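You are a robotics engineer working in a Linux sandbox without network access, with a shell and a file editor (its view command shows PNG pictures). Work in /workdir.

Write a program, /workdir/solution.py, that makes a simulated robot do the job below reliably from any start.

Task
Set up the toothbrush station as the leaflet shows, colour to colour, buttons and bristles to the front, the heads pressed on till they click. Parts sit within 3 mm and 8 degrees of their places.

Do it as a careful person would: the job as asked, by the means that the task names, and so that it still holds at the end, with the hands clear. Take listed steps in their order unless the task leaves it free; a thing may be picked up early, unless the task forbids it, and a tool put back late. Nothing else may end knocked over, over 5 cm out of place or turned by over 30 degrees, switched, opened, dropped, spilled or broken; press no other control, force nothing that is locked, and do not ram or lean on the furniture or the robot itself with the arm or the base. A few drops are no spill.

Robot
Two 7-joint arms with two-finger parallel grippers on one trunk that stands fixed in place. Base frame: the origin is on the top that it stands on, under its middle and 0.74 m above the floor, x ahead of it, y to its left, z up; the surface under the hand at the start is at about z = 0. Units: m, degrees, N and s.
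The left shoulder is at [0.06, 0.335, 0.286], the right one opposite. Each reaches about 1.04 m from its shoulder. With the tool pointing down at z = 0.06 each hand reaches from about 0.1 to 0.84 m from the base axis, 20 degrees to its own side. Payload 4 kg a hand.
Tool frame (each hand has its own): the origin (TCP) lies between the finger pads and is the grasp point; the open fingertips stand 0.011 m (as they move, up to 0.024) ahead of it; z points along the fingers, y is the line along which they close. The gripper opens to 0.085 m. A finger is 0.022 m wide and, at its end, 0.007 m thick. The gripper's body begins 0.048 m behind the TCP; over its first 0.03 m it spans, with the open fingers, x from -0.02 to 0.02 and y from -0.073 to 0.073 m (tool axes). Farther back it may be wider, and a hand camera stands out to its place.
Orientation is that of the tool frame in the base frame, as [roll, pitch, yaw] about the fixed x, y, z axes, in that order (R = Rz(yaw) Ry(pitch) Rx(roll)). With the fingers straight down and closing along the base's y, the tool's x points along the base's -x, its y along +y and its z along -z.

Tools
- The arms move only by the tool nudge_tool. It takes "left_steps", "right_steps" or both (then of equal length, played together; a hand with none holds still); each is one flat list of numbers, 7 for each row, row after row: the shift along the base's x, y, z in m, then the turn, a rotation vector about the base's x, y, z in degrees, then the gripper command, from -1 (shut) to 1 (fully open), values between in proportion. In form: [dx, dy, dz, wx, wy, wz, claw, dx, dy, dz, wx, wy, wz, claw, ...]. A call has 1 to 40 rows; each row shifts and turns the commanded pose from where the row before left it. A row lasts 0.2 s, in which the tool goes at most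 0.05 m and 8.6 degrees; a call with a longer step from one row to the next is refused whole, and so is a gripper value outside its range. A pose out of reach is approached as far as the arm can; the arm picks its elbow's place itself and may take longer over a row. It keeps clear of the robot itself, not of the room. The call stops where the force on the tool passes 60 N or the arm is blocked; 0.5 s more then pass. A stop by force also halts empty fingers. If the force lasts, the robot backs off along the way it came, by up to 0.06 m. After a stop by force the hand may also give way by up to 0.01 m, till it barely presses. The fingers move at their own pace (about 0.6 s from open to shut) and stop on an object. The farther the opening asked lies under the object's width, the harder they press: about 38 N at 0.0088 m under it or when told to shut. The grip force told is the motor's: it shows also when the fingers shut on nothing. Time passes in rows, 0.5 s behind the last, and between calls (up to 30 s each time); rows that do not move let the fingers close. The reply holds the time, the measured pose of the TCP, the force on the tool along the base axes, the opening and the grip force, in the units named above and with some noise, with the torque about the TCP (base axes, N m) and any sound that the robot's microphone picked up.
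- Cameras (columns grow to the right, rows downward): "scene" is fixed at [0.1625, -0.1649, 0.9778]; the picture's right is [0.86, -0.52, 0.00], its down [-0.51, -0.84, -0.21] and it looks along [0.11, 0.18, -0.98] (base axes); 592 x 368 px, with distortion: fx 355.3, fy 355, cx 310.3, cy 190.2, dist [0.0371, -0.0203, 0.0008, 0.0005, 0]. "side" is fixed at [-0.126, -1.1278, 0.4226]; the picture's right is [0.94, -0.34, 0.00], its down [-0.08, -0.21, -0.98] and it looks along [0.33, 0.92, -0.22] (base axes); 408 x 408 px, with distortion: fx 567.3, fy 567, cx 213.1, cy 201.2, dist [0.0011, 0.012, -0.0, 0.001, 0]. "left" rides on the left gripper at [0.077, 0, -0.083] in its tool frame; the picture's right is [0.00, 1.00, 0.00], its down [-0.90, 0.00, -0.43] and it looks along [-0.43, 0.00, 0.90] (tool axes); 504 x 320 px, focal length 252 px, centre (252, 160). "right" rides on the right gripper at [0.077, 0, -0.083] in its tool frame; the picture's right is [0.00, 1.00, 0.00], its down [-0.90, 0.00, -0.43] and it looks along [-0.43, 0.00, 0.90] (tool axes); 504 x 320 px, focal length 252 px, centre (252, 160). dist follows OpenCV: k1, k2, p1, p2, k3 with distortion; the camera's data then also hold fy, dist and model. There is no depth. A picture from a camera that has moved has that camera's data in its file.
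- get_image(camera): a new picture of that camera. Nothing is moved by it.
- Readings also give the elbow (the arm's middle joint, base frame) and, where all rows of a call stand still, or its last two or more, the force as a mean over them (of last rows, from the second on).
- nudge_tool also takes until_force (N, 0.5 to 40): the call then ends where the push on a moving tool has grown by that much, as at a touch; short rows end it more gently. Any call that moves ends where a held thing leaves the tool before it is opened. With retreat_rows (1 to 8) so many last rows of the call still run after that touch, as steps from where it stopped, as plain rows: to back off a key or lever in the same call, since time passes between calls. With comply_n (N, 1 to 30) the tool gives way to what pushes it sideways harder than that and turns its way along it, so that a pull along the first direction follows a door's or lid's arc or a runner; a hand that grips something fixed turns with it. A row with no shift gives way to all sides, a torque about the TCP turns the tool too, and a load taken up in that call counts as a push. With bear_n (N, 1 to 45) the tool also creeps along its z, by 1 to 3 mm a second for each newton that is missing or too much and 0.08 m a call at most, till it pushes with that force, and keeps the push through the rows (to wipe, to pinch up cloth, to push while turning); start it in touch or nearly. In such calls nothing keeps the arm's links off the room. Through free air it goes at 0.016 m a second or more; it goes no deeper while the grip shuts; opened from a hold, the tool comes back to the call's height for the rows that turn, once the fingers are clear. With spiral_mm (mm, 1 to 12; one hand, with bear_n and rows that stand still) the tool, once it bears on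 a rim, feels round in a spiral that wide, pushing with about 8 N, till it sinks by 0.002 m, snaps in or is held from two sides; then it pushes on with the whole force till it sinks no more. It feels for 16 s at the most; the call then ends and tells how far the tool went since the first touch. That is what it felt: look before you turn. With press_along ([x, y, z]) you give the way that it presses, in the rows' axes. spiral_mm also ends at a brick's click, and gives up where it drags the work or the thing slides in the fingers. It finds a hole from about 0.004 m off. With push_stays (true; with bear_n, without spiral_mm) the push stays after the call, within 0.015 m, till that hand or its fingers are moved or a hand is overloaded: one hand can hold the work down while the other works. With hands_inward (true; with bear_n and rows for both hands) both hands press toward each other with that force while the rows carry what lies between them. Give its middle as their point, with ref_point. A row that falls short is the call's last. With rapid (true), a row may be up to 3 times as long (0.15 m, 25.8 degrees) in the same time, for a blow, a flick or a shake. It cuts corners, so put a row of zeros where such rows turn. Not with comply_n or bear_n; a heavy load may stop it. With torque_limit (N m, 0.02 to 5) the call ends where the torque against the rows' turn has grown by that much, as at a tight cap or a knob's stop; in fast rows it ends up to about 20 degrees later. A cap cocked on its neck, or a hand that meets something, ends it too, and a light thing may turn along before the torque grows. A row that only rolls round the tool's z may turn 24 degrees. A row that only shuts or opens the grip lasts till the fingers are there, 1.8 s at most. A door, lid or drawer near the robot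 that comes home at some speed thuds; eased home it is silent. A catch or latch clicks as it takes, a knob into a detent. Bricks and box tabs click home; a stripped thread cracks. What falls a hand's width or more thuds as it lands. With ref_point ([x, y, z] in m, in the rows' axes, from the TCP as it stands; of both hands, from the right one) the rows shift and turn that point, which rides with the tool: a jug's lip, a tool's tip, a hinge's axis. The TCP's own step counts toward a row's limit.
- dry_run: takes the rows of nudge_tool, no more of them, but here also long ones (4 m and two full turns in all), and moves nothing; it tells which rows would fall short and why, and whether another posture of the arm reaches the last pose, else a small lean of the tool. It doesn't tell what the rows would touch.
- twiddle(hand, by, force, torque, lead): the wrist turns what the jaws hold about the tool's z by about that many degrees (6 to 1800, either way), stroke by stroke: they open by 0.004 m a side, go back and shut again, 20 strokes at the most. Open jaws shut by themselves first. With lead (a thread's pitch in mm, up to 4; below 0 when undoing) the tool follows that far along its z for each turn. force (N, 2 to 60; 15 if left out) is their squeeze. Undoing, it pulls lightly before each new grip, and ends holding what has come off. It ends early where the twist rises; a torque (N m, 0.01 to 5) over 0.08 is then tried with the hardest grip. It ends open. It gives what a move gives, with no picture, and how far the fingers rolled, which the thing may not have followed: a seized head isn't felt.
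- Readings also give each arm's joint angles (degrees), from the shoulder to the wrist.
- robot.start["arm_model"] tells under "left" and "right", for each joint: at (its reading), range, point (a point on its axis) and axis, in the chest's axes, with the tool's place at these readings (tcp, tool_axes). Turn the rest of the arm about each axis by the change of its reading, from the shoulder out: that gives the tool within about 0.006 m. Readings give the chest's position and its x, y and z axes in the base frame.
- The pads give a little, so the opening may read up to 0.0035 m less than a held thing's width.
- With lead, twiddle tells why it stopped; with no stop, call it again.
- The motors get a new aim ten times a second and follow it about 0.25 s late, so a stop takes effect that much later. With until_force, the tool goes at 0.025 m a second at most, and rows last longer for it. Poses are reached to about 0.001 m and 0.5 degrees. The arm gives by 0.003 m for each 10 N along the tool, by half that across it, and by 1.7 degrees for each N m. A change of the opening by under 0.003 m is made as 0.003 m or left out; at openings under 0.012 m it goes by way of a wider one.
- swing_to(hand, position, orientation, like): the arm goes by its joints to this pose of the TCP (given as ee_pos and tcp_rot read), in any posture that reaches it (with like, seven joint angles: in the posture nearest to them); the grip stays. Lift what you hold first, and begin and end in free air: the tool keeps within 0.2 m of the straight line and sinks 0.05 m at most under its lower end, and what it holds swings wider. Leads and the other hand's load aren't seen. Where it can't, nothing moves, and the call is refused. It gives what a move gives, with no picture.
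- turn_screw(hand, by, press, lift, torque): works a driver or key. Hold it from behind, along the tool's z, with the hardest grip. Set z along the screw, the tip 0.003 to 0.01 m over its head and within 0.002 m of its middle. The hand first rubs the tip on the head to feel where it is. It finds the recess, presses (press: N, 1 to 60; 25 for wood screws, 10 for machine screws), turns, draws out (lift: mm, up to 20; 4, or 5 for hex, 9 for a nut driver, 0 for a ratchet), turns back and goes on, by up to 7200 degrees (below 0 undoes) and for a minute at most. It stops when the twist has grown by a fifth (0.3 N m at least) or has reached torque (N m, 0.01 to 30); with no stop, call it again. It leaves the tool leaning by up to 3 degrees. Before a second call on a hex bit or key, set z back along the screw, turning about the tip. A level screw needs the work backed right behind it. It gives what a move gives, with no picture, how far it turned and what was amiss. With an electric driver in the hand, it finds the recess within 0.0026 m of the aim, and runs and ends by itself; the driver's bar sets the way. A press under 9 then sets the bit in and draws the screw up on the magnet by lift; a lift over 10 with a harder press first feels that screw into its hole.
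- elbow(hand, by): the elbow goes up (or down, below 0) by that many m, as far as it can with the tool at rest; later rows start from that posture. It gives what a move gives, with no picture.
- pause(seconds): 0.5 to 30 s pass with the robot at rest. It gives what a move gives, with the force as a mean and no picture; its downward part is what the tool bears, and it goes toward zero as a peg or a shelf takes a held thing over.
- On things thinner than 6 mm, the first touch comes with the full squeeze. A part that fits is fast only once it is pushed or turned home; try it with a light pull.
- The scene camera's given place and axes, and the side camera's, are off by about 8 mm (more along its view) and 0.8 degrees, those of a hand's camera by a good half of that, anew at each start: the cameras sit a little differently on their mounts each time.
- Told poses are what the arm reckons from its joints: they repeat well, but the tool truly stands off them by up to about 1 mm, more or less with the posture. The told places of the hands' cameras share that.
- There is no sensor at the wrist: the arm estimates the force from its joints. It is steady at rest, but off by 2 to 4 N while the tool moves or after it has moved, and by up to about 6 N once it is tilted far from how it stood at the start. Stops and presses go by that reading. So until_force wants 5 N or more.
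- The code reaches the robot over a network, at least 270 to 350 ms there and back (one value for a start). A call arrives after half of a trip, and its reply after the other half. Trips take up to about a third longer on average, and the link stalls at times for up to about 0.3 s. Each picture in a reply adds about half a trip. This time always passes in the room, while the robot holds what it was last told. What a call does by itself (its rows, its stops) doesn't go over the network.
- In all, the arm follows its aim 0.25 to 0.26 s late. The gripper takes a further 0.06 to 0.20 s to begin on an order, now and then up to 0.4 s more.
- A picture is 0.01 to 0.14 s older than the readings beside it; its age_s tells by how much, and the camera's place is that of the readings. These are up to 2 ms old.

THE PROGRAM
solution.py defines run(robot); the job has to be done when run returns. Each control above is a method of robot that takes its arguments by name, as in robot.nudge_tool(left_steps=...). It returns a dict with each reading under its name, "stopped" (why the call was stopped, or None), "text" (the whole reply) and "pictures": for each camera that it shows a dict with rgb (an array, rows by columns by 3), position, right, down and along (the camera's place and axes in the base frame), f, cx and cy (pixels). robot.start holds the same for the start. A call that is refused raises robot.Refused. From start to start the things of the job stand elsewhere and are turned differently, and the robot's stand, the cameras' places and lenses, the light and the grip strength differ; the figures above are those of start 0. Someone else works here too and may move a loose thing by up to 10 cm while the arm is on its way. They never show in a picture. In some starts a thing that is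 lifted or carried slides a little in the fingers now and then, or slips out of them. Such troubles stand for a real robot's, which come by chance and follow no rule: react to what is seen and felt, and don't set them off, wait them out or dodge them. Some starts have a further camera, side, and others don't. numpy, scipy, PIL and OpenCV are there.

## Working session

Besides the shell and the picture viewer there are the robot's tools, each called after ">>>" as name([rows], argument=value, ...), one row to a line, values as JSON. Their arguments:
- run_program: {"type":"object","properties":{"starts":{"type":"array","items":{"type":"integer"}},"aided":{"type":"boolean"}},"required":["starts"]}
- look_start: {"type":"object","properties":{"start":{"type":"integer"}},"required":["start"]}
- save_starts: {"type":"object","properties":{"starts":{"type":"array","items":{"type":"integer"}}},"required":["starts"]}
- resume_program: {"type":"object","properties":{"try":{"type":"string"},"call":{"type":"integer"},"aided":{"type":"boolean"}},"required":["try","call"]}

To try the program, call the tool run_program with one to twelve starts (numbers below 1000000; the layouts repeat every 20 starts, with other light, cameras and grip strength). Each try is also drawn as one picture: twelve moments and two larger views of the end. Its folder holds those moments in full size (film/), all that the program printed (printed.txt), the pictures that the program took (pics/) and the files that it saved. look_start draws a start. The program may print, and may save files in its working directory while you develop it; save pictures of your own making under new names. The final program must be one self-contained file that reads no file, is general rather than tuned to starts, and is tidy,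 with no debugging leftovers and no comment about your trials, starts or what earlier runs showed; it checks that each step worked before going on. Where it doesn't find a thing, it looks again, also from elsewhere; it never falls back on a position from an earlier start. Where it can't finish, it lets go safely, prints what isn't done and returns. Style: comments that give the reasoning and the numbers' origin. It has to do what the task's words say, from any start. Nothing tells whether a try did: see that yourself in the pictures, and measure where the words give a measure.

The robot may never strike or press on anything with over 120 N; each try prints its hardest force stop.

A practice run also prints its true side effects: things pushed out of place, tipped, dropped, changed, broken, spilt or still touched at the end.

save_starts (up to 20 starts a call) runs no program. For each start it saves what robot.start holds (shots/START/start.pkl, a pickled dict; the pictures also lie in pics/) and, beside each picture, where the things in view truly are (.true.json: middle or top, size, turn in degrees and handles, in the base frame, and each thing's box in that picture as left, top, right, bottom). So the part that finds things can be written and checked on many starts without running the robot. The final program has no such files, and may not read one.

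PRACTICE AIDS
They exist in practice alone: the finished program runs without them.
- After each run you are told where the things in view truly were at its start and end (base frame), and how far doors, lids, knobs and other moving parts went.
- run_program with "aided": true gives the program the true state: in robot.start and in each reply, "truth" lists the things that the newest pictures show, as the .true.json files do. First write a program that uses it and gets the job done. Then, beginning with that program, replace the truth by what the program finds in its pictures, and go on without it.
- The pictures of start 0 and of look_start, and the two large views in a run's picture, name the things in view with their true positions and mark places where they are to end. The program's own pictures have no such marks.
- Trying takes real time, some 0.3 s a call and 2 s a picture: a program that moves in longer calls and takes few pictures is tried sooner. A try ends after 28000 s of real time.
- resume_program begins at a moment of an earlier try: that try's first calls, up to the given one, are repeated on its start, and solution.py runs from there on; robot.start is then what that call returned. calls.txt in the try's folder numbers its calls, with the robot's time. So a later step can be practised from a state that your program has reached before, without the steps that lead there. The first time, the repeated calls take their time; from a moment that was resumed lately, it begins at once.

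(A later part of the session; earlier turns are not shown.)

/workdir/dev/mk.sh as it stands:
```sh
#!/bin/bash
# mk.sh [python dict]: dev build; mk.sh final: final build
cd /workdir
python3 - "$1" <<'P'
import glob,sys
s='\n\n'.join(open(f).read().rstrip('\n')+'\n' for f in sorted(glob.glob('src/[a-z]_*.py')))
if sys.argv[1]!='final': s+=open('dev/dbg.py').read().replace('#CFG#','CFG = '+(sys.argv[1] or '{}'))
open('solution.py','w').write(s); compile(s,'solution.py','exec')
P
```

```bash
cd /workdir && cat src/d_parts.py
```

```text
# ---------------------------------------------------------------------------------------------
# The parts.  Their frames: origin in the middle, z up as they finally stand, -x to the front.
# ---------------------------------------------------------------------------------------------
class Piece:
    """A column with rounded-rectangle sections (z, x of the middle, flat x, flat y, radius)."""

    def __init__(self, colour, sections, samples=6, ends=(-1, 1)):
        self.colour, self.ends, self.sections = colour, ends, np.array(sections, float)
        low, high = self.sections[[0, -1], 0]
        self.sides = self.at(low + (high - low) * (np.arange(samples) + 0.5) / samples)
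        around = np.linspace(0, 2 * np.pi, 36, endpoint=False)[:, None]
        self.hull = self.rim(self.sections, around[::3]).reshape(-1, 3)
        dense = self.at(np.linspace(low, high, int((high - low) / 0.002) + 2))
        filled = np.vstack([dense] + [self.sections[[0, -1]] * [1, 1, k, k, k] for k in (0.2, 0.5, 0.75)])
        self.skin = self.rim(filled, around).reshape(-1, 3)

    def at(self, heights):
        return np.stack([np.interp(heights, self.sections[:, 0], column) for column in self.sections.T], axis=-1)

    @staticmethod
    def rim(sections, angles):
        """The points of these sections where the surface faces these azimuths."""
        z, x, flat_x, flat_y, radius = sections.T
        cos, sin = np.cos(angles), np.sin(angles)
        return np.stack(np.broadcast_arrays(x + flat_x * np.tanh(4 * cos) + radius * cos,
                                            flat_y * np.tanh(4 * sin) + radius * sin, z), axis=-1)

    def outline(self, eyes):
        """The outline seen from each eye (part frame): its points and their outward directions."""
        x, y, z = (eyes - [self.sides[0, 1], 0, 0]).T[..., None]
        facing = np.arctan2(y, x)
        half = np.arccos(np.minimum(1, self.sides[:, 4].mean() / np.hypot(x, y)))
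        arc, count = np.linspace(-0.85, 0.85, 7), len(self.sides)
        angles = [np.repeat(facing + half, count, axis=1), np.repeat(facing - half, count, axis=1)]
        sections, lengthwise = [self.sides, self.sides], [np.zeros(2 * count)]
        for end in self.ends:  # of an end that faces the eye the far rim is the outline, else the near
            section = self.sections[-1 if end > 0 else 0]
            angles.append(np.where(end * (z - section[0]) > 0, facing + np.pi + (np.pi - half) * arc,
                                   facing + half * arc))
            sections.append(np.tile(section, (len(arc), 1)))
            lengthwise.append(np.full(len(arc), 0.7 * end))
        angles, lengthwise = np.hstack(angles), np.concatenate(lengthwise)
        radial = np.sqrt(1 - lengthwise ** 2)
        outward = np.stack(np.broadcast_arrays(radial * np.cos(angles), radial * np.sin(angles), lengthwise), axis=-1)
        return self.rim(np.vstack(sections), angles), outward


def rod(colour, low, high, radius, samples=2):
    return Piece(colour, [(low, 0, 0, 0, radius), (high, 0, 0, 0, radius)], samples)


def stretch(low, high):
    return np.outer(np.arange(low + 0.0005, high, 0.001), UP)


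class Hold:
    """Where the pads may take a part: a line of points 1 mm apart, and the part's width there.  The
    centres lie along the z of the axes, the azimuths are those of the jaws about it (0: closing along
    y).  Only a final hold fixes the part in the fingers well enough to put it in its place."""

    def __init__(self, line, width, centres, azimuths=range(0, 360, 15), cost=0.0, final=True, axes=np.eye(3)):
        self.line, self.width, self.centres, self.azimuths = line, width, centres, azimuths
        self.cost, self.final, self.axes = cost, final, axes


class Part:
    """A kind of part tells:
    marks      which way round it is: (colour, points, weight, the side they show from or None)
    clue       what gives it away if its own colour is a common one: (colour, points)
    entry      how far it sinks from the first rim that it can meet to its seat
    slack      how far over its seat it may be let go; proud: how far over it it rests till it is pressed
    most_lean  how far the tool may lean while it puts the part there
    bites      how far the fingertips may reach past a hold's centre; shifts: the same across the pads
    grip       how much of its axis the pads should cover; keep_off: the stretch that they must not
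    """
    marks, shifts, slack, proud = (), (0,), 0.0, 0.0
    clue = keep_off = stand = rests_on = None
    round = reversible = socketed = False

    def __init__(self, name, pieces):
        self.name, self.pieces = name, pieces
        self.skin = np.vstack([piece.skin for piece in pieces])
        self.hull = np.vstack([piece.hull for piece in pieces])
        self.pose, self.seat = None, None  # None while it is lost; its place in the station's frame
        self.last_seen, self.views = np.array([0.25, 0.0, 0.0]), []
        self.on_shaft = False  # whether it may be on its shaft
        self.pressed, self.done, self.tries, self.bad_picks = False, False, 0, []

    def solids(self):
        return [carry(self.pose, piece.hull) for piece in self.pieces]

    def underside(self, poses):
        """How far the lowest point lies under the middle."""
        return -np.min(poses[..., 2, :3] @ self.hull.T, axis=-1)


class Handle(Part):
    socketed = True
    entry, most_lean, bites, grip = 0.016, 20, (0.012, 0.007), 0.015
    keep_off = stretch(0, 0.02)  # the button must not be pressed
    holds = [Hold(stretch(-0.06, 0.046), 0.027, (0.042, 0.039, -0.015, -0.03, -0.045), (0, 180)),
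             Hold(stretch(-0.06, 0.046), 0.023, (0.042, 0.039, -0.015, -0.03, -0.045), (90, 270), cost=0.6),
             Hold(stretch(-0.06, 0.046), 0.027, (0.039, -0.015, -0.04), cost=2.0, final=False)]
    stand = box_corners((-0.018, 0.018), (-0.02, 0.02), [0.023])

    def __init__(self, colour):
        body = [(z, 0, 0.0032, 0.0052, r) for z, r in ((-0.075, 0.007), (-0.06, 0.0083), (0.04, 0.008), (0.0505, 0.0065))]
        super().__init__(colour + ' handle', [Piece(colour, body, 12), rod(None, 0.05, 0.075, 0.0025)])
        self.seat = np.array([0, SOCKETS[colour], SOCKET_FLOOR + 0.075])
        # The white button is 11 mm wide; points just in and just out of its sides tell the handle's turn.
        self.marks = [(colour, box_corners([-0.0115], sides, (0.004, 0.009, 0.014)), weight, (-1, 0, 0))
                      for sides, weight in (((-0.0047, 0, 0.0047), -0.5), ((-0.0064, 0.0064), 0.3))]


class Ring(Part):
    round = reversible = True
    entry, most_lean, bites, grip = 0.024, 55, (0.007, 0.004), 0.007
    shifts, slack = (0, -0.004, 0.004), 0.008
    holds = [Hold(stretch(-0.0045, 0.0045), 0.0185, (0,)),
             Hold(turn_z(np.arange(0, 360, 8)) @ [0.007, 0, 0], 0.009, (0,), (0, 180), cost=1.0, final=False,
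                  axes=turn([90, 0, 0]))]  # by its faces, when it stands on edge
    # The outline is nearly round from most sides; the hole's place in it tells the tilt.
    marks = [('hole', np.outer([0.003 * face], UP), 0.8, face * UP) for face in (-1, 1)]

    def __init__(self, colour, handle):
        super().__init__(colour + ' ring', [rod(colour, -0.0045, 0.0045, 0.0095)])
        self.rests_on, self.seat = handle, handle.seat + (0.051 + 0.0045) * UP


class Head(Part):
    entry, proud, most_lean, bites, grip = 0.015, 0.009, 10, (0.008, 0.004), 0.012
    holds = [Hold(stretch(0.014, 0.034), 0.011, (0.022,), (0, 180)),  # flat sides, which square it up
             Hold(stretch(-0.034, -0.008), 0.0135, (-0.026, -0.02, -0.014), cost=0.3, final=False)]
    clue = 'cyan', box_corners((-0.011, -0.008, -0.005), (-0.003, 0, 0.003), (0.017, 0.023, 0.029))  # the bristles
    marks = [(*clue, 0.2, None)]
    stand = box_corners((-0.005, 0.005), (-0.005, 0.005), [0.023])

    def __init__(self, handle, ring):
        stem = [(z, 0, 0, 0, r) for z, r in ((-0.035, 0.007), (-0.022, 0.0072), (0.012, 0.004))]
        brush = [(z, -0.005, 0.006, 0.0035, 0.002) for z in (0.014, 0.033)]
        super().__init__('head for the ' + handle.name,
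                         [Piece('pale', stem, 8, ends=(-1,)), Piece('pale', brush, 4, ends=(1,))])
        self.rests_on, self.seat = ring, ring.seat + (0.0045 + 0.035) * UP


class Timer(Part):
    round = socketed = True
    entry, most_lean, bites, grip = 0.016, 65, (0.02, 0.012, 0.007), 0.007
    holds = [Hold(stretch(0.030, 0.038), 0.0235, (0.034,)),
             Hold(stretch(-0.038, -0.019), 0.0235, (-0.028,), cost=0.5, final=False),
             Hold(stretch(-0.019, 0.030), 0.0225, (0.02, 0.005), cost=1.5)]
    marks = [('cyan', np.outer((-0.016, -0.013, -0.010), UP), 0.1, None)]  # the sand

    def __init__(self):
        super().__init__('sand timer', [rod('yellow', -0.038, -0.019, 0.012, 3), rod('yellow', 0.030, 0.038, 0.012),
                                        rod(None, -0.019, 0.030, 0.011)])
        self.seat = np.array([0, TIMER_HOLE, SOCKET_FLOOR + 0.038])


# ---------------------------------------------------------------------------------------------
# The room as a height map
# ---------------------------------------------------------------------------------------------
TALL = 1.0  # what can't be passed over
TABLE_BACK = -0.1  # x of the table's edge behind the robot


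class Relief:
    CELL, CORNER, SIZE = 0.002, np.array([-0.2, -0.8], np.float32), (550, 800)

    def __init__(self, heights=None):
        self.heights = np.zeros(self.SIZE, np.float32) if heights is None else heights
        self.x, self.y = (self.CORNER[i] + self.CELL * np.arange(self.SIZE[i]) for i in (0, 1))

    def cells(self, points):
        index = ((points[..., :2] - self.CORNER) / self.CELL + 0.5).astype(np.int32)
        return np.clip(index[..., 0], 0, self.SIZE[0] - 1), np.clip(index[..., 1], 0, self.SIZE[1] - 1)

    def height(self, points):
        return self.heights[self.cells(points)]

    def gap(self, poses, points):
        """For each pose, the least height of these points over what stands under them."""
        if poses.ndim > 2 and poses[..., 0, 0].size > 500:  # in batches, to spare memory
            flat = poses.reshape(-1, 4, 4)
            return np.concatenate([self.gap(flat[i:i + 500], points)
                                   for i in range(0, len(flat), 500)]).reshape(poses.shape[:-2])
        world = carry(poses.astype(np.float32), points.astype(np.float32))
        return np.min(world[..., 2] - self.height(world), axis=-1)

    def within(self, corners):
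        outline = cv2.convexHull(np.stack(self.cells(corners)[::-1], axis=-1))
        return cv2.fillConvexPoly(np.zeros(self.SIZE, np.uint8), outline, 1) > 0

    def add_block(self, corners):
        np.maximum(self.heights, self.within(corners) * np.float32(corners[:, 2].max()), out=self.heights)

    def add_points(self, points):
        np.maximum.at(self.heights, self.cells(points), points[:, 2])

    def widened(self, margin):
        size = 2 * round(margin / self.CELL) + 1
        return Relief(cv2.dilate(self.heights, cv2.getStructuringElement(cv2.MORPH_ELLIPSE, (size, size))))


def pillar(x, y, radius, top):
    return rod(None, 0, top, radius * 1.03).hull + [x, y, 0]


class Scene:
    """What is known of the room.  The station stands loose on the board and may be shifted."""
    BOARD = box_corners((-0.13, 0.15), (-0.33, 0.33), [BOARD_TOP])
    STATION = box_corners((-0.045, 0.045), (-0.108, 0.108), [STATION_TOP])
    ROBOT = [pillar(0.06, 0.335, 0.048, TALL), pillar(0.06, -0.335, 0.048, TALL),  # the arms' feet
             pillar(0, 0, 0.052, 0.06), box_corners((-0.09, 0.073), (-0.032, 0.032), [0.105]),  # the mast's foot
             box_corners((-0.2, 0.025), (-0.025, 0.025), [TALL])]

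    def __init__(self):
        self.handles = [Handle(colour) for colour in ('pink', 'orange', 'blue')]
        self.rings = [Ring(handle.pieces[0].colour, handle) for handle in self.handles]
        self.heads = [Head(handle, ring) for handle, ring in zip(self.handles, self.rings)]
        self.timer = Timer()
        self.parts = self.handles + self.rings + self.heads + [self.timer]
        self.station = None  # x, y, yaw
        self.board = None  # its frame is the station's at the start
        self.stands = []  # the handles' holders and the heads' pegs
        self.leaflet, self.wall = None, None  # x of the leaflet's foot, y of the wall on the left

    @property
    def frame(self):
        return station_pose(*self.station)

    def set_station(self, station):
        if self.station is None:
            # The leaflet's foot stands at least 15 mm behind the board, the wall 0.26 m beside it.
            self.board, self.leaflet, self.wall = station_pose(*station), station[0] + 0.165, station[1] + 0.59
        else:
            shift = station_pose(*station) @ np.linalg.inv(self.frame)
            for part in self.parts:
                if part.pose is not None and self.ground().height(part.pose[:3, 3]) > BOARD_TOP + 0.001:
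                    part.pose = shift @ part.pose
        self.station = np.array(station)

    def goal(self, part):
        return self.frame @ frame(part.seat)

    def ground(self):
        """What things can lie on."""
        relief = Relief()
        relief.add_block(carry(self.board, self.BOARD))
        relief.add_block(carry(self.frame, self.STATION))
        return relief

    def relief(self, without=()):
        relief = self.ground()
        for block in self.ROBOT + self.stands:
            relief.add_block(block)
        x, y = relief.x, relief.y
        leaflet = np.clip((x - self.leaflet) * 1.9, 0, 0.275)  # 0.265 m high, leaning back by 30 degrees
        relief.heights += np.outer(leaflet, abs(y - self.board[1, 3]) < 0.34)
        relief.heights[x > self.leaflet + 0.2] = relief.heights[:, y > self.wall] = TALL
        for part in self.parts:
            if part.pose is not None and part not in without:
                relief.add_points(carry(part.pose, part.skin))
        return relief

    def solids(self, without=()):
        return [solid for part in self.parts if part.pose is not None and part not in without for solid in part.solids()]

    def lookalikes(self, colour):
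        """The station's own marks of a colour: the socket's frame and the label in front."""
        if colour not in SOCKETS:
            return []
        x, y = FRAME_HALF
        strips = [box_corners(*ranges, [STATION_TOP]) for side in (-1, 1) for ranges in
                  (((side * x, side * (x - 0.004)), (-y, y)), ((-x, x), (side * y, side * (y - 0.004))))]
        label = box_corners([-0.045], (-0.012, 0.012), (0.012, 0.028))
        return [carry(self.frame, corners + [0, SOCKETS[colour], 0]) for corners in strips + [label]]


# ---------------------------------------------------------------------------------------------
# Finding a part's pose in pictures
# ---------------------------------------------------------------------------------------------
# Spreads of a pose search: shift (m) and turn along x, y, z, and the turn about the part's axis.
FREE = np.array([0.004, 0.004, 0.004, 8, 8, 8, 25])
LEVEL = np.array([0.001, 0.001, 0.001, 0, 0, 2, 10])
RESTING = np.array([0.0015, 0.0015, 0, 0, 0, 2, 10])
SHIFTED = np.array([0.0015, 0.0015, 0, 0, 0, 0, 0])
NEUTRAL = 0.3  # what a hidden bit of outline is worth
CONVINCING = 0.5


class Finder:
    """Rates poses of a part: its colour should lie just inside of its outline, not just outside."""

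    def __init__(self, scene, part, views):
        self.part, self.views, self.ground, self.goal = part, views, scene.ground(), scene.goal(part)
        self.random = np.random.default_rng(0)
        colours = {piece.colour for piece in part.pieces if piece.colour} | {mark[0] for mark in part.marks}
        others = scene.solids(without=[part])
        self.evidence = [{colour: view.evidence(colour, others + scene.lookalikes(colour)) for colour in colours}
                         for view in views]
        self.cover, self.others = scene.relief(without=scene.parts), scene.relief(without=[part])
        self.floor = Relief(cv2.erode(self.ground.heights, np.ones((5, 5))))  # no part lies deeper than this
        for y in [*SOCKETS.values(), TIMER_HOLE]:
            self.floor.heights[self.floor.within(carry(scene.frame, pillar(0, y, 0.02, 0)))] = SOCKET_FLOOR

    def rate(self, poses, band=0.0012):
        """Per pose: the score, the mean contrast along the visible outline (1 at best), and how
        much outline is visible (in whole views).  band is how far from the outline to look."""
        score, contrast, visible = np.zeros((3, len(poses)))
        for view, evidence in zip(self.views, self.evidence):
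            local = np.linalg.inv(view.camera()) @ poses
            eyes = -np.einsum('nij,ni->nj', local[:, :3, :3], local[:, :3, 3])
            width = np.maximum(band, 1.5 * local[:, 2, 3] / view.focal)[:, None, None]
            values = []
            for piece in (piece for piece in self.part.pieces if piece.colour):
                points, outward = piece.outline(eyes)
                inside, outside = (sample(evidence[piece.colour], view.pixels(carry(local, points + way * width * outward)))
                                   for way in (-1, 1))
                world = carry(poses, points)
                cover = self.cover.height(world)
                sunk = (world[..., 2] < cover - 0.002) & (cover < 0.04) & self.part.socketed & (poses[:, 2:3, 2] > 0.9)
                values.append(np.where(sunk, np.nan, inside - outside))
            values = np.hstack(values)
            contrast += np.nansum(values, axis=1) / values.shape[1]
            visible += np.isfinite(values).mean(axis=1)
            for colour, points, weight, normal in self.part.marks:
                agrees = np.nan_to_num(sample(evidence[colour], view.pixels(carry(local, points))) - 0.4).mean(axis=1)
                shows = 1 if normal is None else ramp(eyes @ normal / np.linalg.norm(eyes, axis=1), 0.15, 0.4)
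                score += weight * agrees * shows
        buried = np.clip(-self.floor.gap(poses, self.part.hull) - 0.002, 0, None)
        score += contrast - NEUTRAL * visible - 100 * buried
        return score, contrast / (visible + 1e-9), visible

    def refine(self, pose, spread, band=0.0012, rounds=10, count=140):
        """Cross-entropy search: draw poses, and draw the next ones like the best of them."""
        def varied(changes):
            axes = turn(changes[:, 3:6]) @ pose[:3, :3] @ turn_z(changes[:, 6] * (not self.part.round))
            return frame(pose[:3, 3] + changes[:, :3], axes)

        mean, covariance = np.zeros(7), np.eye(7)
        for _ in range(rounds):
            draws = self.random.multivariate_normal(mean, covariance, count)
            best = draws[np.argsort(-self.rate(varied(draws * spread), band)[0])[:count // 7]]
            covariance = 0.25 * covariance + 0.75 * (best - mean).T @ (best - mean) / len(best)
            mean = best.mean(axis=0)
        return varied(mean[None] * spread)[0]

    def best_of(self, poses, handicap=0.0):
        return poses[int(np.argmax(self.rate(np.array(poses))[0] - handicap))]

    def polish(self, pose):
        """Fit closely, trying the ways round that look alike, and prefer the pose in which the
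        part would rest: upright or lying (a handle on one of its faces), and on the ground.  A tilt
        counts only if something props it; a ring's shows poorly, so it has to fit much better."""
        part = self.part
        pose = self.refine(pose, FREE * 0.5, 0.002, 6)
        turns = [0] if part.round else [0, 90, 180, 270]
        flips = [0] if part.reversible or pose[2, 2] > 0.9 else [0, 180]
        middle = -0.012 * isinstance(part, Handle) * UP  # of what is coloured
        ways = [pose @ frame(middle) @ frame(-turn([flip, 0, 0]) @ middle, turn([flip, 0, 0]) @ turn_z(spin))
                for flip in flips for spin in turns]
        pose = self.refine(self.best_of([self.refine(way, FREE * 0.4, 0.002, 4) for way in ways]), FREE * 0.2)
        if part.reversible and pose[2, 2] < 0:
            pose = pose @ frame([0, 0, 0], turn([180, 0, 0]))
        tilt = angle_between(pose[:3, 2], UP)
        ideal = 90 * round(tilt / 90)
        around = part.skin[::3] + 0.004 * unit(part.skin[::3])
        propped = np.ptp(self.others.height(carry(pose, around))) > 0.004
        level = frame(pose[:3, 3], turn(unit(upright_turn(pose[:3, 2]) + 1e-9) * (ideal - tilt)) @ pose[:3, :3])
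        spread = np.ones(7)
        if ideal == 90 and isinstance(part, Handle):
            spin = np.degrees(np.arctan2(level[2, 1], level[2, 0]))
            level, spread[6] = level @ frame([0, 0, 0], turn_z((spin + 45) % 90 - 45)), 0
        resting = raised(level, -self.floor.gap(level, part.hull))
        handicap = [np.inf if abs(tilt - ideal) > 10 and not propped else 0.2 if part.reversible else 0.1, 0.07, 0]
        return self.best_of([pose, self.refine(level, LEVEL * spread), self.refine(resting, RESTING * spread)],
                            np.array(handicap) * len(self.views))

    def guesses(self, count):
        """Random resting poses that put some point of the part on a blob of its colour."""
        part, random, poses = self.part, self.random, []
        spots = [(piece.colour, piece.sides[:, [1, 2, 0]] * [1, 0, 1]) for piece in part.pieces if piece.colour]
        spots = [part.clue] if part.clue else spots
        for view, evidence in zip(self.views, self.evidence):
            for colour, points in spots:
                blobs = (np.nan_to_num(evidence[colour]) > 0.5).astype(np.uint8)
                labels = cv2.connectedComponents(blobs)[1]
                v, u = np.nonzero(blobs if part.clue else cv2.erode(blobs, np.ones((2, 2), np.uint8)))
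                rays = view.rays(np.c_[u, v])
                depth = cv2.distanceTransform(blobs, cv2.DIST_L2, 3)[v, u] ** 2  # the middles count most
                weight = depth / np.bincount(labels[v, u], depth)[labels[v, u]] ** 0.75
                weight *= self.cover.height(view.eye + rays * (0.03 - view.eye[2]) / rays[:, 2:]) < 0.3
                if weight.sum() == 0:
                    continue
                n = count // len(self.views) // len(spots)
                rays = rays[random.choice(len(rays), n, p=weight / weight.sum())]
                tilt = np.choose(random.choice(3, n, p=(0.25, 0.55, 0.2)), [0, 90, random.uniform(0, 110, n)])
                axes = (turn_z(random.uniform(0, 360, n)) @ turn(np.outer(tilt, [0, 1, 0]))
                        @ turn_z(random.uniform(0, 360, n)))
                arm = np.einsum('nij,nj->ni', axes, points[random.integers(len(points), size=n)])
                over_ground = part.underside(axes) + arm[:, 2]
                ground = BOARD_TOP
                for _ in range(2):
                    place = view.eye + rays * ((ground + over_ground - view.eye[2]) / rays[:, 2])[:, None] - arm
                    ground = self.ground.height(place)
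                poses.append(frame(place, axes)[(self.cover.height(place) < 0.06) & (rays[:, 2] < -0.3)])
        return np.concatenate(poses) if poses else np.zeros((0, 4, 4))

    def convincing(self, pose):
        """Whether the part shows well at this pose and could be at rest there, on the ground or on
        its shaft.  That rules out its picture on the leaflet."""
        part, place = self.part, pose[:3, 3]
        _, contrast, visible = self.rate(pose[None], 0.002)
        borne = self.ground.gap(pose, part.hull) < 0.004 or np.linalg.norm(place - self.goal[:3, 3]) < 0.015
        clear = contrast[0] > 0.7 and visible[0] > 1.4  # then a trace of the clue will do
        revealed = part.clue is None or (0.05 if clear else 0.2) < max(
            np.nan_to_num(sample(evidence[part.clue[0]], view.project(carry(pose[None], part.clue[1])))).mean()
            for view, evidence in zip(self.views, self.evidence))
        return (contrast[0] > CONVINCING and visible[0] > 0.7 and borne and revealed and
                place[0] > TABLE_BACK and self.cover.height(place) < 0.05)

    def gone(self, pose, enough=0.8):
        """Whether the pictures show enough of this place to tell that the part isn't there."""
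        _, contrast, visible = self.rate(pose[None], 0.003)
        return contrast[0] < 0.3 and visible[0] > enough

    def find(self, starts):
        """The part's pose near one of these, or elsewhere if that fits clearly better; else None."""
        poses = [self.polish(self.refine(start, FREE * 0.7, 0.003, 5)) for start in starts]
        poses = [pose for pose in poses if self.convincing(pose)]
        other = self.search()
        if other is None or not poses:
            return self.best_of(poses) if poses else other
        return self.best_of(poses + [other], np.r_[np.zeros(len(poses)), 0.1 * len(self.views)])

    def search(self):
        """The part's pose wherever these pictures show it, else None."""
        poses = self.guesses(8000)
        if len(poses) == 0:
            return None
        score, _, visible = self.rate(poses, 0.004)
        poses = poses[np.argsort(-(score + 0.2 * visible * (score > -0.2 * visible)))[:400]]
        starts = []
        while len(poses) and len(starts) < 8:
            starts.append(self.refine(poses[0], FREE, 0.003, 7, 100))
            alike = abs(poses[:, :3, 2] @ poses[0, :3, 2]) > 0.85
            poses = poses[~(alike & (np.linalg.norm(poses[:, :3, 3] - poses[0, :3, 3], axis=1) < 0.02))]
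        starts = np.array(starts)[np.argsort(-self.rate(np.array(starts), 0.002)[0])[:3]]
        poses = [pose for pose in map(self.polish, starts) if self.convincing(pose)]
        return self.best_of(poses) if poses else None
```

```bash
cd /workdir && cat dev/ed.py dev/lg.sh dev/odd.sh dev/p2.sh dev/t7.py dev/t22.py dev/t31.py dev/mkprobe2.py; ls dev runs | head -150
```

```text
def sub(f,*pairs):
    f='/workdir/src/'+f if '/' not in f else f; s=open(f).read()
    for a,b in zip(pairs[::2],pairs[1::2]):
        assert s.count(a)==1,(s.count(a),a[:80]); s=s.replace(a,b)
    open(f,'w').write(s)
def span(f,a,b,new):
    f='/workdir/src/'+f if '/' not in f else f; s=open(f).read(); i=s.index(a); j=s.index(b,i) if b else len(s)
    open(f,'w').write(s[:i]+new+s[j:])
#!/bin/bash
# lg.sh run from-regex lines
grep -v '  first' /workdir/runs/$1/log.txt | sed -n "/${2:-.}/,\$p" | sed -E 's/ \/ STOP.*//; s/; the commanded pose is now the measured one//; s/stopped in row [0-9]+ \((left|right) hand\): //; s/out of reach, approached as far as the arm can/OOR/; s/ handle//; s/ true / T/' | awk '{k=$2 $3 $4; if (k==p && $3=="no") next; p=k; print}' | cut -c1-${4:-170} | head -${3:-40}
#!/bin/bash
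# odd.sh RUN... : only the unusual lines
for r in "$@"; do echo "== $r"; /workdir/dev/lg.sh $r bearings 2000 ${W:-150} | awk '/press off/{skip=0} {print}' | grep '!\|~\|s end\|ASIDE' | grep -v '~moved [a-z]* brush\( ring\)\? .* by [2-5] t[0-3]$' | head -${N:-25}; done
#!/bin/bash
# run a script twice in parallel with 0 / 1 as first argument
cd /workdir; s=$1; shift
(OMP_NUM_THREADS=1 python3 dev/$s 0 "$@" > /tmp/a0 2>&1 & OMP_NUM_THREADS=1 python3 dev/$s 1 "$@" > /tmp/a1 2>&1; wait); cat /tmp/a0 /tmp/a1
# offline planner test on the true layouts
exec(open('/workdir/dev/off.py').read())
import re
st=pickle.load(open('/workdir/shots/8/start.pkl','rb'))
Rb=type('R',(),dict(start=st))()
def layout(n):
    b=open('/workdir/dev/tr.txt').read().split('--- ')[1+n].strip().split('\n')[1:]
    T=[(m[1],np.array(eval(m[2])),float(m[4]),float(m[5])) for m in (re.match(r'\s*(.*?) (\[.*?\]) (\[.*?\]) (\S+) (\S+)',l) for l in b)]
    sc=Scene(); S=[t for t in T if 'station' in t[0]][0][1]; sc.set_station([S[0],S[1],0]); hs=list(sc.heads)
    for name,c,yaw,tilt in T:
        if 'head' in name: p=hs.pop(0); p.pose=frame(c+[.0035,0,0])
        elif 'handle' in name or 'ring' in name or 'timer' in name:
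            p=[p for p in sc.parts if p.name==name.replace(' brush','')][0]; R=np.eye(3)
            if 0<tilt<180: R=turn([0,-tilt,0]) if not (n==10 and 'timer' in name) else turn([tilt,0,0])
            if 'ring' in name and tilt==90: R=turn_z(yaw)@R
            p.pose=frame(c,R)
            if tilt in(0,90,180): p.pose=raised(p.pose,-sc.ground().gap(p.pose,p.hull))
        else: continue
        if p.stand is not None: sc.stands.append(p.stand+np.r_[p.pose[:2,3],0])
    return sc
def say(m,p):
    h=m.hand; a=h.coordinates(m.pick); b=h.coordinates(m.rest@m.grip)
    return f"{h.name[0]}{p.holds.index(m.hold)}{'' if m.final else '*'} {lean_of(m.pick):.0f}/{a[5]:.0f}>{lean_of(m.rest@m.grip):.0f}/{b[5]:.0f} c{getattr(m,'total',m.cost):.1f}"
if __name__=='__main__':
  for n in map(int,sys.argv[1:]):
    sc=layout(n); H=[Hand(Rb,'left'),Hand(Rb,'right')]; act=H[0]; H[0].wall=sc.wall; out=[]; t0=time.time()
    for p in sc.parts:
        for k in range(3):
            m=Planner(sc,H,p).plan(act)
            if m is None: out.append(p.name+' NONE'); break
            act=h=m.hand; h.pose=m.pick; h.jaws=m.hold.width; h.load=carry(np.linalg.inv(m.grip),p.skin[::7])
            r=Room(sc,h,[p]).route(h.over(m.rest@m.grip,p.entry+.008)); h.load=None
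            out.append(say(m,p)+(' NOROUTE' if r is None else f' z{r[0][2,3]-m.pick[2,3]:.2f}')); p.pose=m.rest
            if m.final: break
    print(n,f'{time.time()-t0:.0f}s',' | '.join(out),flush=True)
# random drops: plans and routes
exec(open('/workdir/dev/t7.py').read().split("if __name__")[0])
seed=int(sys.argv[1]); N=int(sys.argv[2]); rng=np.random.default_rng(seed+int(sys.argv[3]) if len(sys.argv)>3 else seed); out=[]
def drop(sc,p):
    while True:
        R=turn_z(rng.uniform(0,360))
        lying=rng.random()<(0.25 if isinstance(p,Ring) else 0.9)
        if lying: R=R@turn([0,90,0])@turn_z(rng.choice([0,90,180,270]) if isinstance(p,Handle) else rng.choice([90,180,270,rng.uniform(0,360)]))
        S=sc.station; q=frame([rng.uniform(.08,S[0]+.13),S[1]+rng.uniform(-.36,.36),0],R); q=raised(q,-sc.ground().gap(q,p.hull))
        w=carry(q,p.skin); g=sc.ground().height(w)
        if sc.relief([p]).gap(q,p.skin)>-.0005 and np.ptp(g)<.002: return q
for i in range(N):
    n=int(rng.integers(20)); sc=layout(n); H=[Hand(Rb,'left'),Hand(Rb,'right')]; H[0].wall=sc.wall; k=int(rng.choice([0,1,2,3,4,5,6,7,8,9,9,9]))
    for p in sc.parts[:k]: p.pose=sc.goal(p)
    p=sc.parts[k]; p.pose=drop(sc,p); act=H[int(rng.integers(2))]; t0=time.time(); rec=dict(n=n,k=k,pose=p.pose.copy(),moves=[]); txt=[]
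    for j in range(4):
        m=Planner(sc,H,p).plan(act)
        if m is None: txt.append('NONE'); break
        act=h=m.hand; h.pose=h.park; h.jaws=m.opening
        height=carry(p.pose,p.hull)[:,2].max()+.02-carry(m.pick,finger_points(m.opening))[:,2].min()
        a=Room(sc,h).route(h.over(m.pick,height))
        h.pose=m.pick; h.jaws=m.hold.width; h.load=carry(np.linalg.inv(m.grip),p.skin[::7])
        b=Room(sc,h,[p]).route(h.over(m.rest@m.grip,p.entry+.02 if m.final else m.stop+.012)); h.load=None
        txt.append(say(m,p)+(' NOROUTE1' if a is None else '')+(' NOROUTE2' if b is None else '')); p.pose=m.rest
        if a and b: rec['moves'].append(dict(hand=h.name,a=a+[m.pick],b=b+[raised(m.rest@m.grip,m.stop)],opening=m.opening,width=m.hold.width))
        h.pose=h.park
        if m.final: break
    rec['txt']=txt; out.append(rec)
    print(n,p.name,rec['pose'][:3,3].round(3).tolist(),rec['pose'][:3,2].round(2),f'{time.time()-t0:.0f}s',' | '.join(txt),flush=True)
pickle.dump(out,open(f'/workdir/dev/drops{seed}.pkl','wb'))
# random drops: plans and routes
exec(open('/workdir/dev/t7.py').read().split("if __name__")[0])
seed=int(sys.argv[1]); N=int(sys.argv[2]); rng=np.random.default_rng(seed+int(sys.argv[3]) if len(sys.argv)>3 else seed); out=[]
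def drop(sc,p):
    while True:
        R=turn_z(rng.uniform(0,360))
        lying=rng.random()<(0.25 if isinstance(p,Ring) else 0.9)
        if lying: R=R@turn([0,90,0])@turn_z(rng.choice([0,90,180,270]) if isinstance(p,Handle) else rng.choice([90,180,270,rng.uniform(0,360)]))
        S=sc.station; q=frame([rng.uniform(-.07,.09),rng.uniform(-.45,.42),0],R); q=raised(q,-sc.ground().gap(q,p.hull))
        w=carry(q,p.skin); g=sc.ground().height(w)
        if sc.relief([p]).gap(q,p.skin)>-.0005 and np.ptp(g)<.002: return q
for i in range(N):
    n=int(rng.integers(20)); sc=layout(n); H=[Hand(Rb,'left'),Hand(Rb,'right')]; H[0].wall=sc.wall; k=int(rng.choice([3,4,9,9]))
    for p in sc.parts[:k]: p.pose=sc.goal(p)
    p=sc.parts[k]; p.pose=drop(sc,p); act=H[int(rng.integers(2))]; t0=time.time(); rec=dict(n=n,k=k,pose=p.pose.copy(),moves=[]); txt=[]
    for j in range(4):
        m=Planner(sc,H,p).plan(act)
        if m is None: txt.append('NONE'); break
        act=h=m.hand; h.pose=h.park; h.jaws=m.opening
        height=carry(p.pose,p.hull)[:,2].max()+.02-carry(m.pick,finger_points(m.opening))[:,2].min()
        a=Room(sc,h).route(h.over(m.pick,height))
        h.pose=m.pick; h.jaws=m.hold.width; h.load=carry(np.linalg.inv(m.grip),p.skin[::7])
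        b=Room(sc,h,[p]).route(h.over(m.rest@m.grip,p.entry+.02 if m.final else m.stop+.012)); h.load=None
        txt.append(say(m,p)+(' NOROUTE1' if a is None else '')+(' NOROUTE2' if b is None else '')); p.pose=m.rest
        if a and b: rec['moves'].append(dict(hand=h.name,a=a+[m.pick],b=b+[raised(m.rest@m.grip,m.stop)],opening=m.opening,width=m.hold.width))
        h.pose=h.park
        if m.final: break
    rec['txt']=txt; out.append(rec)
    print(n,p.name,rec['pose'][:3,3].round(3).tolist(),rec['pose'][:3,2].round(2),f'{time.time()-t0:.0f}s',' | '.join(txt),flush=True)
pickle.dump(out,open(f'/workdir/dev/back{seed}.pkl','wb'))
src=open('/workdir/src/a_head.py').read()+open('/workdir/src/b_hand.py').read()+'''
def fk(m,q):
    T=np.eye(4); P=[];A=[]
    for p,a,d in zip(np.array(m['point']),np.array(m['axis']),q-np.array(m['at'])):
        a=a/np.linalg.norm(a); P.append(carry(T,p[None])[0]); A.append(T[:3,:3]@a); R=turn(a*d); T=T@frame(p-R@p,R)
    T=T@frame(m['tcp'],np.array(m['tool_axes']).T); T[2,3]+=.2857; P=np.array(P)+[0,0,.2857]; A=np.array(A)
    return T,np.r_[np.cross(A,T[:3,3]-P).T,A.T],P
def run(robot):
    np.set_printoptions(suppress=True, precision=3, linewidth=200)
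    h = Hand(robot, 'left'); h.wall = 5; S = {}; old = h.take_reply; m = robot.start['arm_model']['left']
    def tr(r): old(r); S['q'] = np.array(r['left_joint angles']); S['dt'] = r['clock'] - S.get('t', 0); S['t'] = r['clock']; S['txt'] = r['text']
    h.take_reply = tr
    def show(tag): print(f'{tag:12s}', S['q'].round(0), 'elbow', h.elbow, 'swing', (h.elbow - h.posture(h.pose)[1]), f"dt {S['dt']:.1f}", h.stopped or '')
    h.swing_to_park(); show('park')
    for x, y, z in ((.26, .21, .25), (.33, .33, .3), (.2, .15, .25)):
        print('---', x, y, z)
        h.nudge(h.between(h.pose, tool_pose([x, y, z, 0, 0, 150]), .04, 8)); show('there')
        for d in (90, -90):
            h.nudge([h.pose @ frame([0, 0, 0], turn_z(a)) for a in np.linspace(0, d, 13)[1:]]); show(f'roll8 {d}')
            for k in range(2): h.call(robot.elbow, hand='left', by=0.1); show('elbow')
            if d > 0: print([l for l in S['txt'].splitlines() if ':' not in l or 'elbow' in l.lower()][:3])
        for d in (90, -90):
            h.nudge([h.pose @ frame([0, 0, 0], turn_z(a)) for a in np.linspace(0, d, 5)[1:]]); show(f'roll22 {d}')
        for k in range(2):
            q = S['q'].copy(); T0, _, P0 = fk(m, q); q0 = q.copy()
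            for i in range(30):
                T, J, P = fk(m, q); n = np.linalg.svd(J)[2][-1]
                n *= np.sign(P[3][1] - fk(m, q + n)[2][3][1]); e = np.r_[T0[:3, 3] - T[:3, 3], Rotation.from_matrix(T0[:3, :3] @ T[:3, :3].T).as_rotvec()]
                q = q + 2 * n + np.degrees(np.linalg.pinv(J) @ e)
                if P[3][1] < P0[3][1] - .06: break
            dev = np.linalg.norm(fk(m, (q + q0) / 2)[0][:3, 3] - T0[:3, 3]); p0 = h.pose
            h.call(robot.swing_to, hand='left', position=h.pose[:3, 3].tolist(), orientation=Rotation.from_matrix(h.pose[:3, :3]).as_euler('xyz', degrees=True).tolist(), like=q.tolist())
            show('swing'); print('   wanted', q.round(0), f'mid dev {dev:.3f} miss {h.miss(p0):.4f}')
        h.call(robot.elbow, hand='left', by=-0.02); show('down')
        h.call(robot.elbow, hand='left', by=0.1); show('elbow')
'''
open('/workdir/solution.py','w').write(src)
dev:
ba.py
ba13.py
back0.pkl
back1.pkl
base.py
col.py
col2.py
corr0.npy
corr13.npy
dbg.py
drops0.pkl
drops1.pkl
e1.py
e2.py
e3.py
e4.py
e5.py
e6.py
e7.py
ed.py
geo.py
ik.py
k.py
lg.sh
m.png
m0.png
m1.png
m2.png
m3.png
mk.sh
mkprobe.py
mkprobe2.py
mont.py
odd.sh
off.py
p1.py
p2.py
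p2.sh
pp.sh
src_014
src_017
src_019
src_pre016
t1.py
t10.py
t11.py
t12.py
t13.py
t14.py
t15.py
t16.py
t17.py
t18.py
t19.py
t2.py
t20.py
t21.py
t22.py
t23.py
t24.py
t25.py
t26.py
t27.py
t28.py
t29.py
t3.py
t30.py
t31.py
t4.py
t5.py
t6.py
t7.py
t8.py
tr.py
tr.txt

runs:
002_start1
003_start0
004_start0
005_start0
006_start1
007_start12
008_start13
008_start15
008_start16
008_start32
008_start4
008_start9
009_start13
010_start13
011_start10
011_start12
011_start19
011_start26
011_start3
011_start31
011_start7
011_start8
012_start3
013_start0
014_start0
014_start10
014_start3
014_start8
015_start3
016_start3
016_start8
017_start62
018_start3
019_start42
019_start46
019_start47
019_start50
019_start51
019_start59
020_start10
```

```bash
cd /workdir && cat dev/t29.py dev/off.py && dev/mk.sh final && cp -r src dev/src_020 && timeout 550 dev/p2.sh t29.py find '019_start47' | tail -40
```

```text
exec(open('/workdir/dev/t12.py').read().split("if __name__")[0])
def err(s): return 999 if s=='NONE' else np.abs(np.array(s[1:s.index(']')].split(),float)).max()
mode=sys.argv[2]; n=0; cnt=0
for d in sorted(sum([glob.glob('/workdir/runs/'+g) for g in sys.argv[3:]],[]))[int(sys.argv[1])::2]:
    name=d.split('/')[-1][4:]; T0=all_truth(int(d.split('start')[1]))
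    if not os.path.exists(d+'/keep.pkl'): continue
    if mode=='first':
        l=[x for x in open(d+'/log.txt') if 'bearings' in x][0]; st,ml,wl,mr,wr=[np.array(x.split(),float) for x in re.findall(r'\[([^\]]*)\]',l)]
        fs=[f[:-5] for f in sorted(glob.glob(d+'/pics/*.json')) if not re.search('000_|true',f)][:12]
        V=[from_pic(fs[i],*((mr/1e3,wr) if i<6 else (ml/1e3,wl)),.085) for i in (0,1,2,4,6,7,8,10)]; sc=Scene(); sc.set_station(st)
        for p in sc.parts:
            F=Finder(sc,p,V); p.pose=F.search(); s=desc(p,p.pose,F,T0); cnt+=1
            if err(s)>2.5 or 'timer' in p.name: print(name,p.name,s,flush=True)
        continue
    for i,k in enumerate(k for k in pickle.load(open(d+'/keep.pkl','rb')) if k['kind']=='find'):
        sc,p=scene_of(k); V=[unpack(v) for v in k['views']]; cnt+=1
        if mode=='find':
            F=Finder(sc,p,V); s=desc(p,F.find(k['starts']),F,k['truth']); m=re.search(r't(\d+)/(\d+)',s)
            if err(s)>1.8 or 'timer' in p.name or min(abs(int(m[1])-int(m[2])),abs(180-int(m[1])-int(m[2])))>4: print(name,i,p.name,s,flush=True)
        elif i%3==0:
            for q in (sc.rings[i//3%3],sc.heads[i//3%3],sc.timer):
                known=q.pose; F=Finder(sc,q,V); r=F.search()
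                if r is not None and (known is None or np.linalg.norm(r[:3,3]-known[:3,3])>.012): print(name,i,q.name,(r[:3,3]*1e3).round(),desc(q,r,F,T0),flush=True)
print('of',cnt)
import sys,pickle,glob,time,os
exec(''.join(open(f).read() for f in sorted(glob.glob('/workdir/src/[a-z]_*.py'))))
np.set_printoptions(suppress=True,linewidth=220,precision=2)
class FH:
    def __init__(s,n): s.name=n; s.mount=np.zeros(6); s.white=np.array([225.,215,198])
def loadset(f,cal=True):
    D=pickle.load(open(f,'rb')); H={n:FH(n) for n in('left','right')}; V=[]
    for d in D['views']:
        h=H[d['hand']]; h.pose=d['pose']; h.opening=d['opening']; v=View(h,d['pic']); v.tag=d['tag']; V.append(v)
    if cal:
        c=pickle.load(open(f[:-8]+'cal.pkl','rb'))
        for n in H: H[n].mount,H[n].white,H[n].station=c[n]
    return D,H,V
start47 15 sand timer [ 0.7  0.3 -0. ] t90/90 c0.77 v2.0
start47 16 sand timer [ 0.1 -0.3 -0. ] t90/90 c0.80 v1.9
start47 17 sand timer [-0.9 -0.2  0. ] t0/0 c0.79 v1.4
of 18
of 0
```

```bash
cd /workdir && timeout 570 dev/p2.sh t29.py find '019_start5[19]' '019_start4[26]' '016*' | tail -40
```

```text
start3 12 sand timer [ 0.4 -0.1 -0. ] t0/0 c0.79 v2.0
start3 13 sand timer [-0.3 -0.9  0. ] t0/0 c0.79 v1.4
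start42 12 sand timer [ 1.  -1.1 -0.3] t90/90 c0.77 v2.0
start42 13 sand timer [ 0.2 -0.9 -0. ] t0/0 c0.74 v1.4
start51 6 pink ring [0.1 0.4 1.9] t0/0 c0.93 v2.0
start51 15 sand timer [-1.2  0.2 -0.2] t90/90 c0.80 v2.0
start51 16 sand timer [-1.4  1.1 -0.2] t90/90 c0.81 v1.9
start51 17 sand timer [-1.  -0.6 -0. ] t0/0 c0.75 v1.4
of 46
start8 12 sand timer [ 0.6 -1.1 -0.4] t90/90 c0.77 v1.9
start8 13 sand timer [ 0.8 -1.   1.8] t90/90 c0.88 v2.0
start8 14 sand timer [ 0.6 -1.4  0. ] t0/0 c0.83 v1.4
start46 4 blue handle [-1.4 -1.  -2. ] t0/0 y5/0 c0.92 v1.5
start46 11 head for the orange handle [ 0.6 -2.2 -0. ] t0/0 y-1/0 c0.77 v1.9 b0.16/0.28
start46 13 head for the blue handle [ 1.2 -2.1  0. ] t0/0 y-0/0 c0.77 v1.9 b0.20/0.26
start46 14 sand timer [-0.2 -0.9 -2.3] t90/90 c0.77 v2.0
start46 15 sand timer [ 1.2 -1.4 -0.3] t90/90 c0.73 v1.9
start46 16 sand timer [ 0.9 -1.5 -0.2] t90/90 c0.85 v1.8
start59 16 sand timer NONE
start59 17 sand timer [-0.1  0.5 -2. ] t0/0 c0.78 v2.0
start59 18 sand timer [-0.2 -0.3 -0. ] t0/0 c0.72 v1.4
of 51
```

```bash
cd /workdir && grep -n 'sand timer' runs/019_start59/log.txt | cut -c1-170; dev/odd.sh 019_start46
```

```text
11:33|73s   first sand timer None
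18:58|158s ! changed sand timer [144 -145 34] t128 err[-50.7 -3.2 -4.3] true t0 y-174.0 was None
25:83|218s ! changed sand timer [141 -157 30] t126 err[-54.2 -14.6 -7.5] true t0 y-174.0 was [144 -145 34]
76:271|657s ! changed sand timer [86 -136 25] t68 err[-108.6 5.5 -12.7] true t0 y-174.0 was [141 -157 30]
89:293|723s ! changed sand timer [72 -42 23] t72 err[-122.9 100.0 -15.5] true t0 y-174.0 was [86 -136 25]
98:312|768s find sand timer r None 
99:325|791s ! search sand timer [196 -142 38] t0 err[1.3 0.3 -0.0] true t0 y-174.0
100:331|801s find sand timer r [195 -142 36] t0 err[-0.2 0.2 -2.0] true t0 y-174.0 c0.71 v1.6
105:349|846s find sand timer r [351 -105 55] t0 err[-0.3 -0.4 -0.0] true t0 y151.0 c0.69 v1.4
== 019_start46
196|490s ! nudge_tool heard: thud / the held thing left the tool
196|490s ! move failed right [0.34 -0.23 0.26 -0.00 -0.40 179.70] [0.30 -0.16 0.26 0.00 -0.20 180.37] [-119 -4 -132 114 -3 63 -12]
197|491s ! SETBACK it slipped out of the fingers
204|504s ! search HEAD pink [353 -256 44] t0 y-2 err[-0.2 -1.9 0.0] Tt0 y-92.0
251|615s ! changed sand timer [186 -290 28] t118 err[53.6 -17.9 15.9] Tt90 y90.0 was [131 -274 17]
257|628s ! search HEAD blue [366 -407 44] t0 y7 err[0.5 -2.0 -0.0] Tt0 y-90.0
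298|748s plan r hold1 ASIDE [251 -321 21] t90 lean 35>35 yaw 179 cost 1.5 stop 0
315|794s plan r hold0 ASIDE [275 129 47] t0 lean 42>50 yaw 304 cost 1.4 stop 0
322|817s ! nudge_tool the held thing left the tool
322|817s ! move failed right [0.15 -0.07 0.11 -14.06 4.35 308.21] [0.29 0.12 0.10 35.34 35.42 315.06] [84 25 17 122 -8 49 66]
323|818s ! SETBACK it slipped out of the fingers
412|1000s ! move failed left [0.23 0.31 0.23 -0.14 3.64 234.94] [0.21 0.34 0.23 0.00 0.00 280.00] [-122 15 -134 130 11 64 -74]
459|1083s ! search sand timer None
459|1083s ! SETBACK it was not to be seen
545|1260s ! nudge_tool the left upper arm leant on something, up to 54 N / the arm was blocked (upper arm on something outside)
545|1260s ! move failed left [0.26 0.21 0.22 2.76 11.59 99.44] [0.29 0.22 0.22 0.00 15.00 100.00] [-35 23 -81 118 17 70 26]
595|1349s ! search sand timer None
595|1349s ! SETBACK it was not to be seen
671|1503s !! CRASH Traceback (most recent call last):
         ~~~~^^^^^^^^^^^^^^^
    ~~~~~~~~~~~~^^^^^^
           ~~~~~~~~~~~^^^^^^
                       ~~~~~~~~~~~^^^^^^^^^^^^^^^^^^^^^^
       ~~~^^^^^^^^^^^^^^^^^^^^^^^^^^^^^^^^^^^^^^^^^^^^^^^^
           ~~~~~~~~~~~^^^^^^^^^^^^
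```

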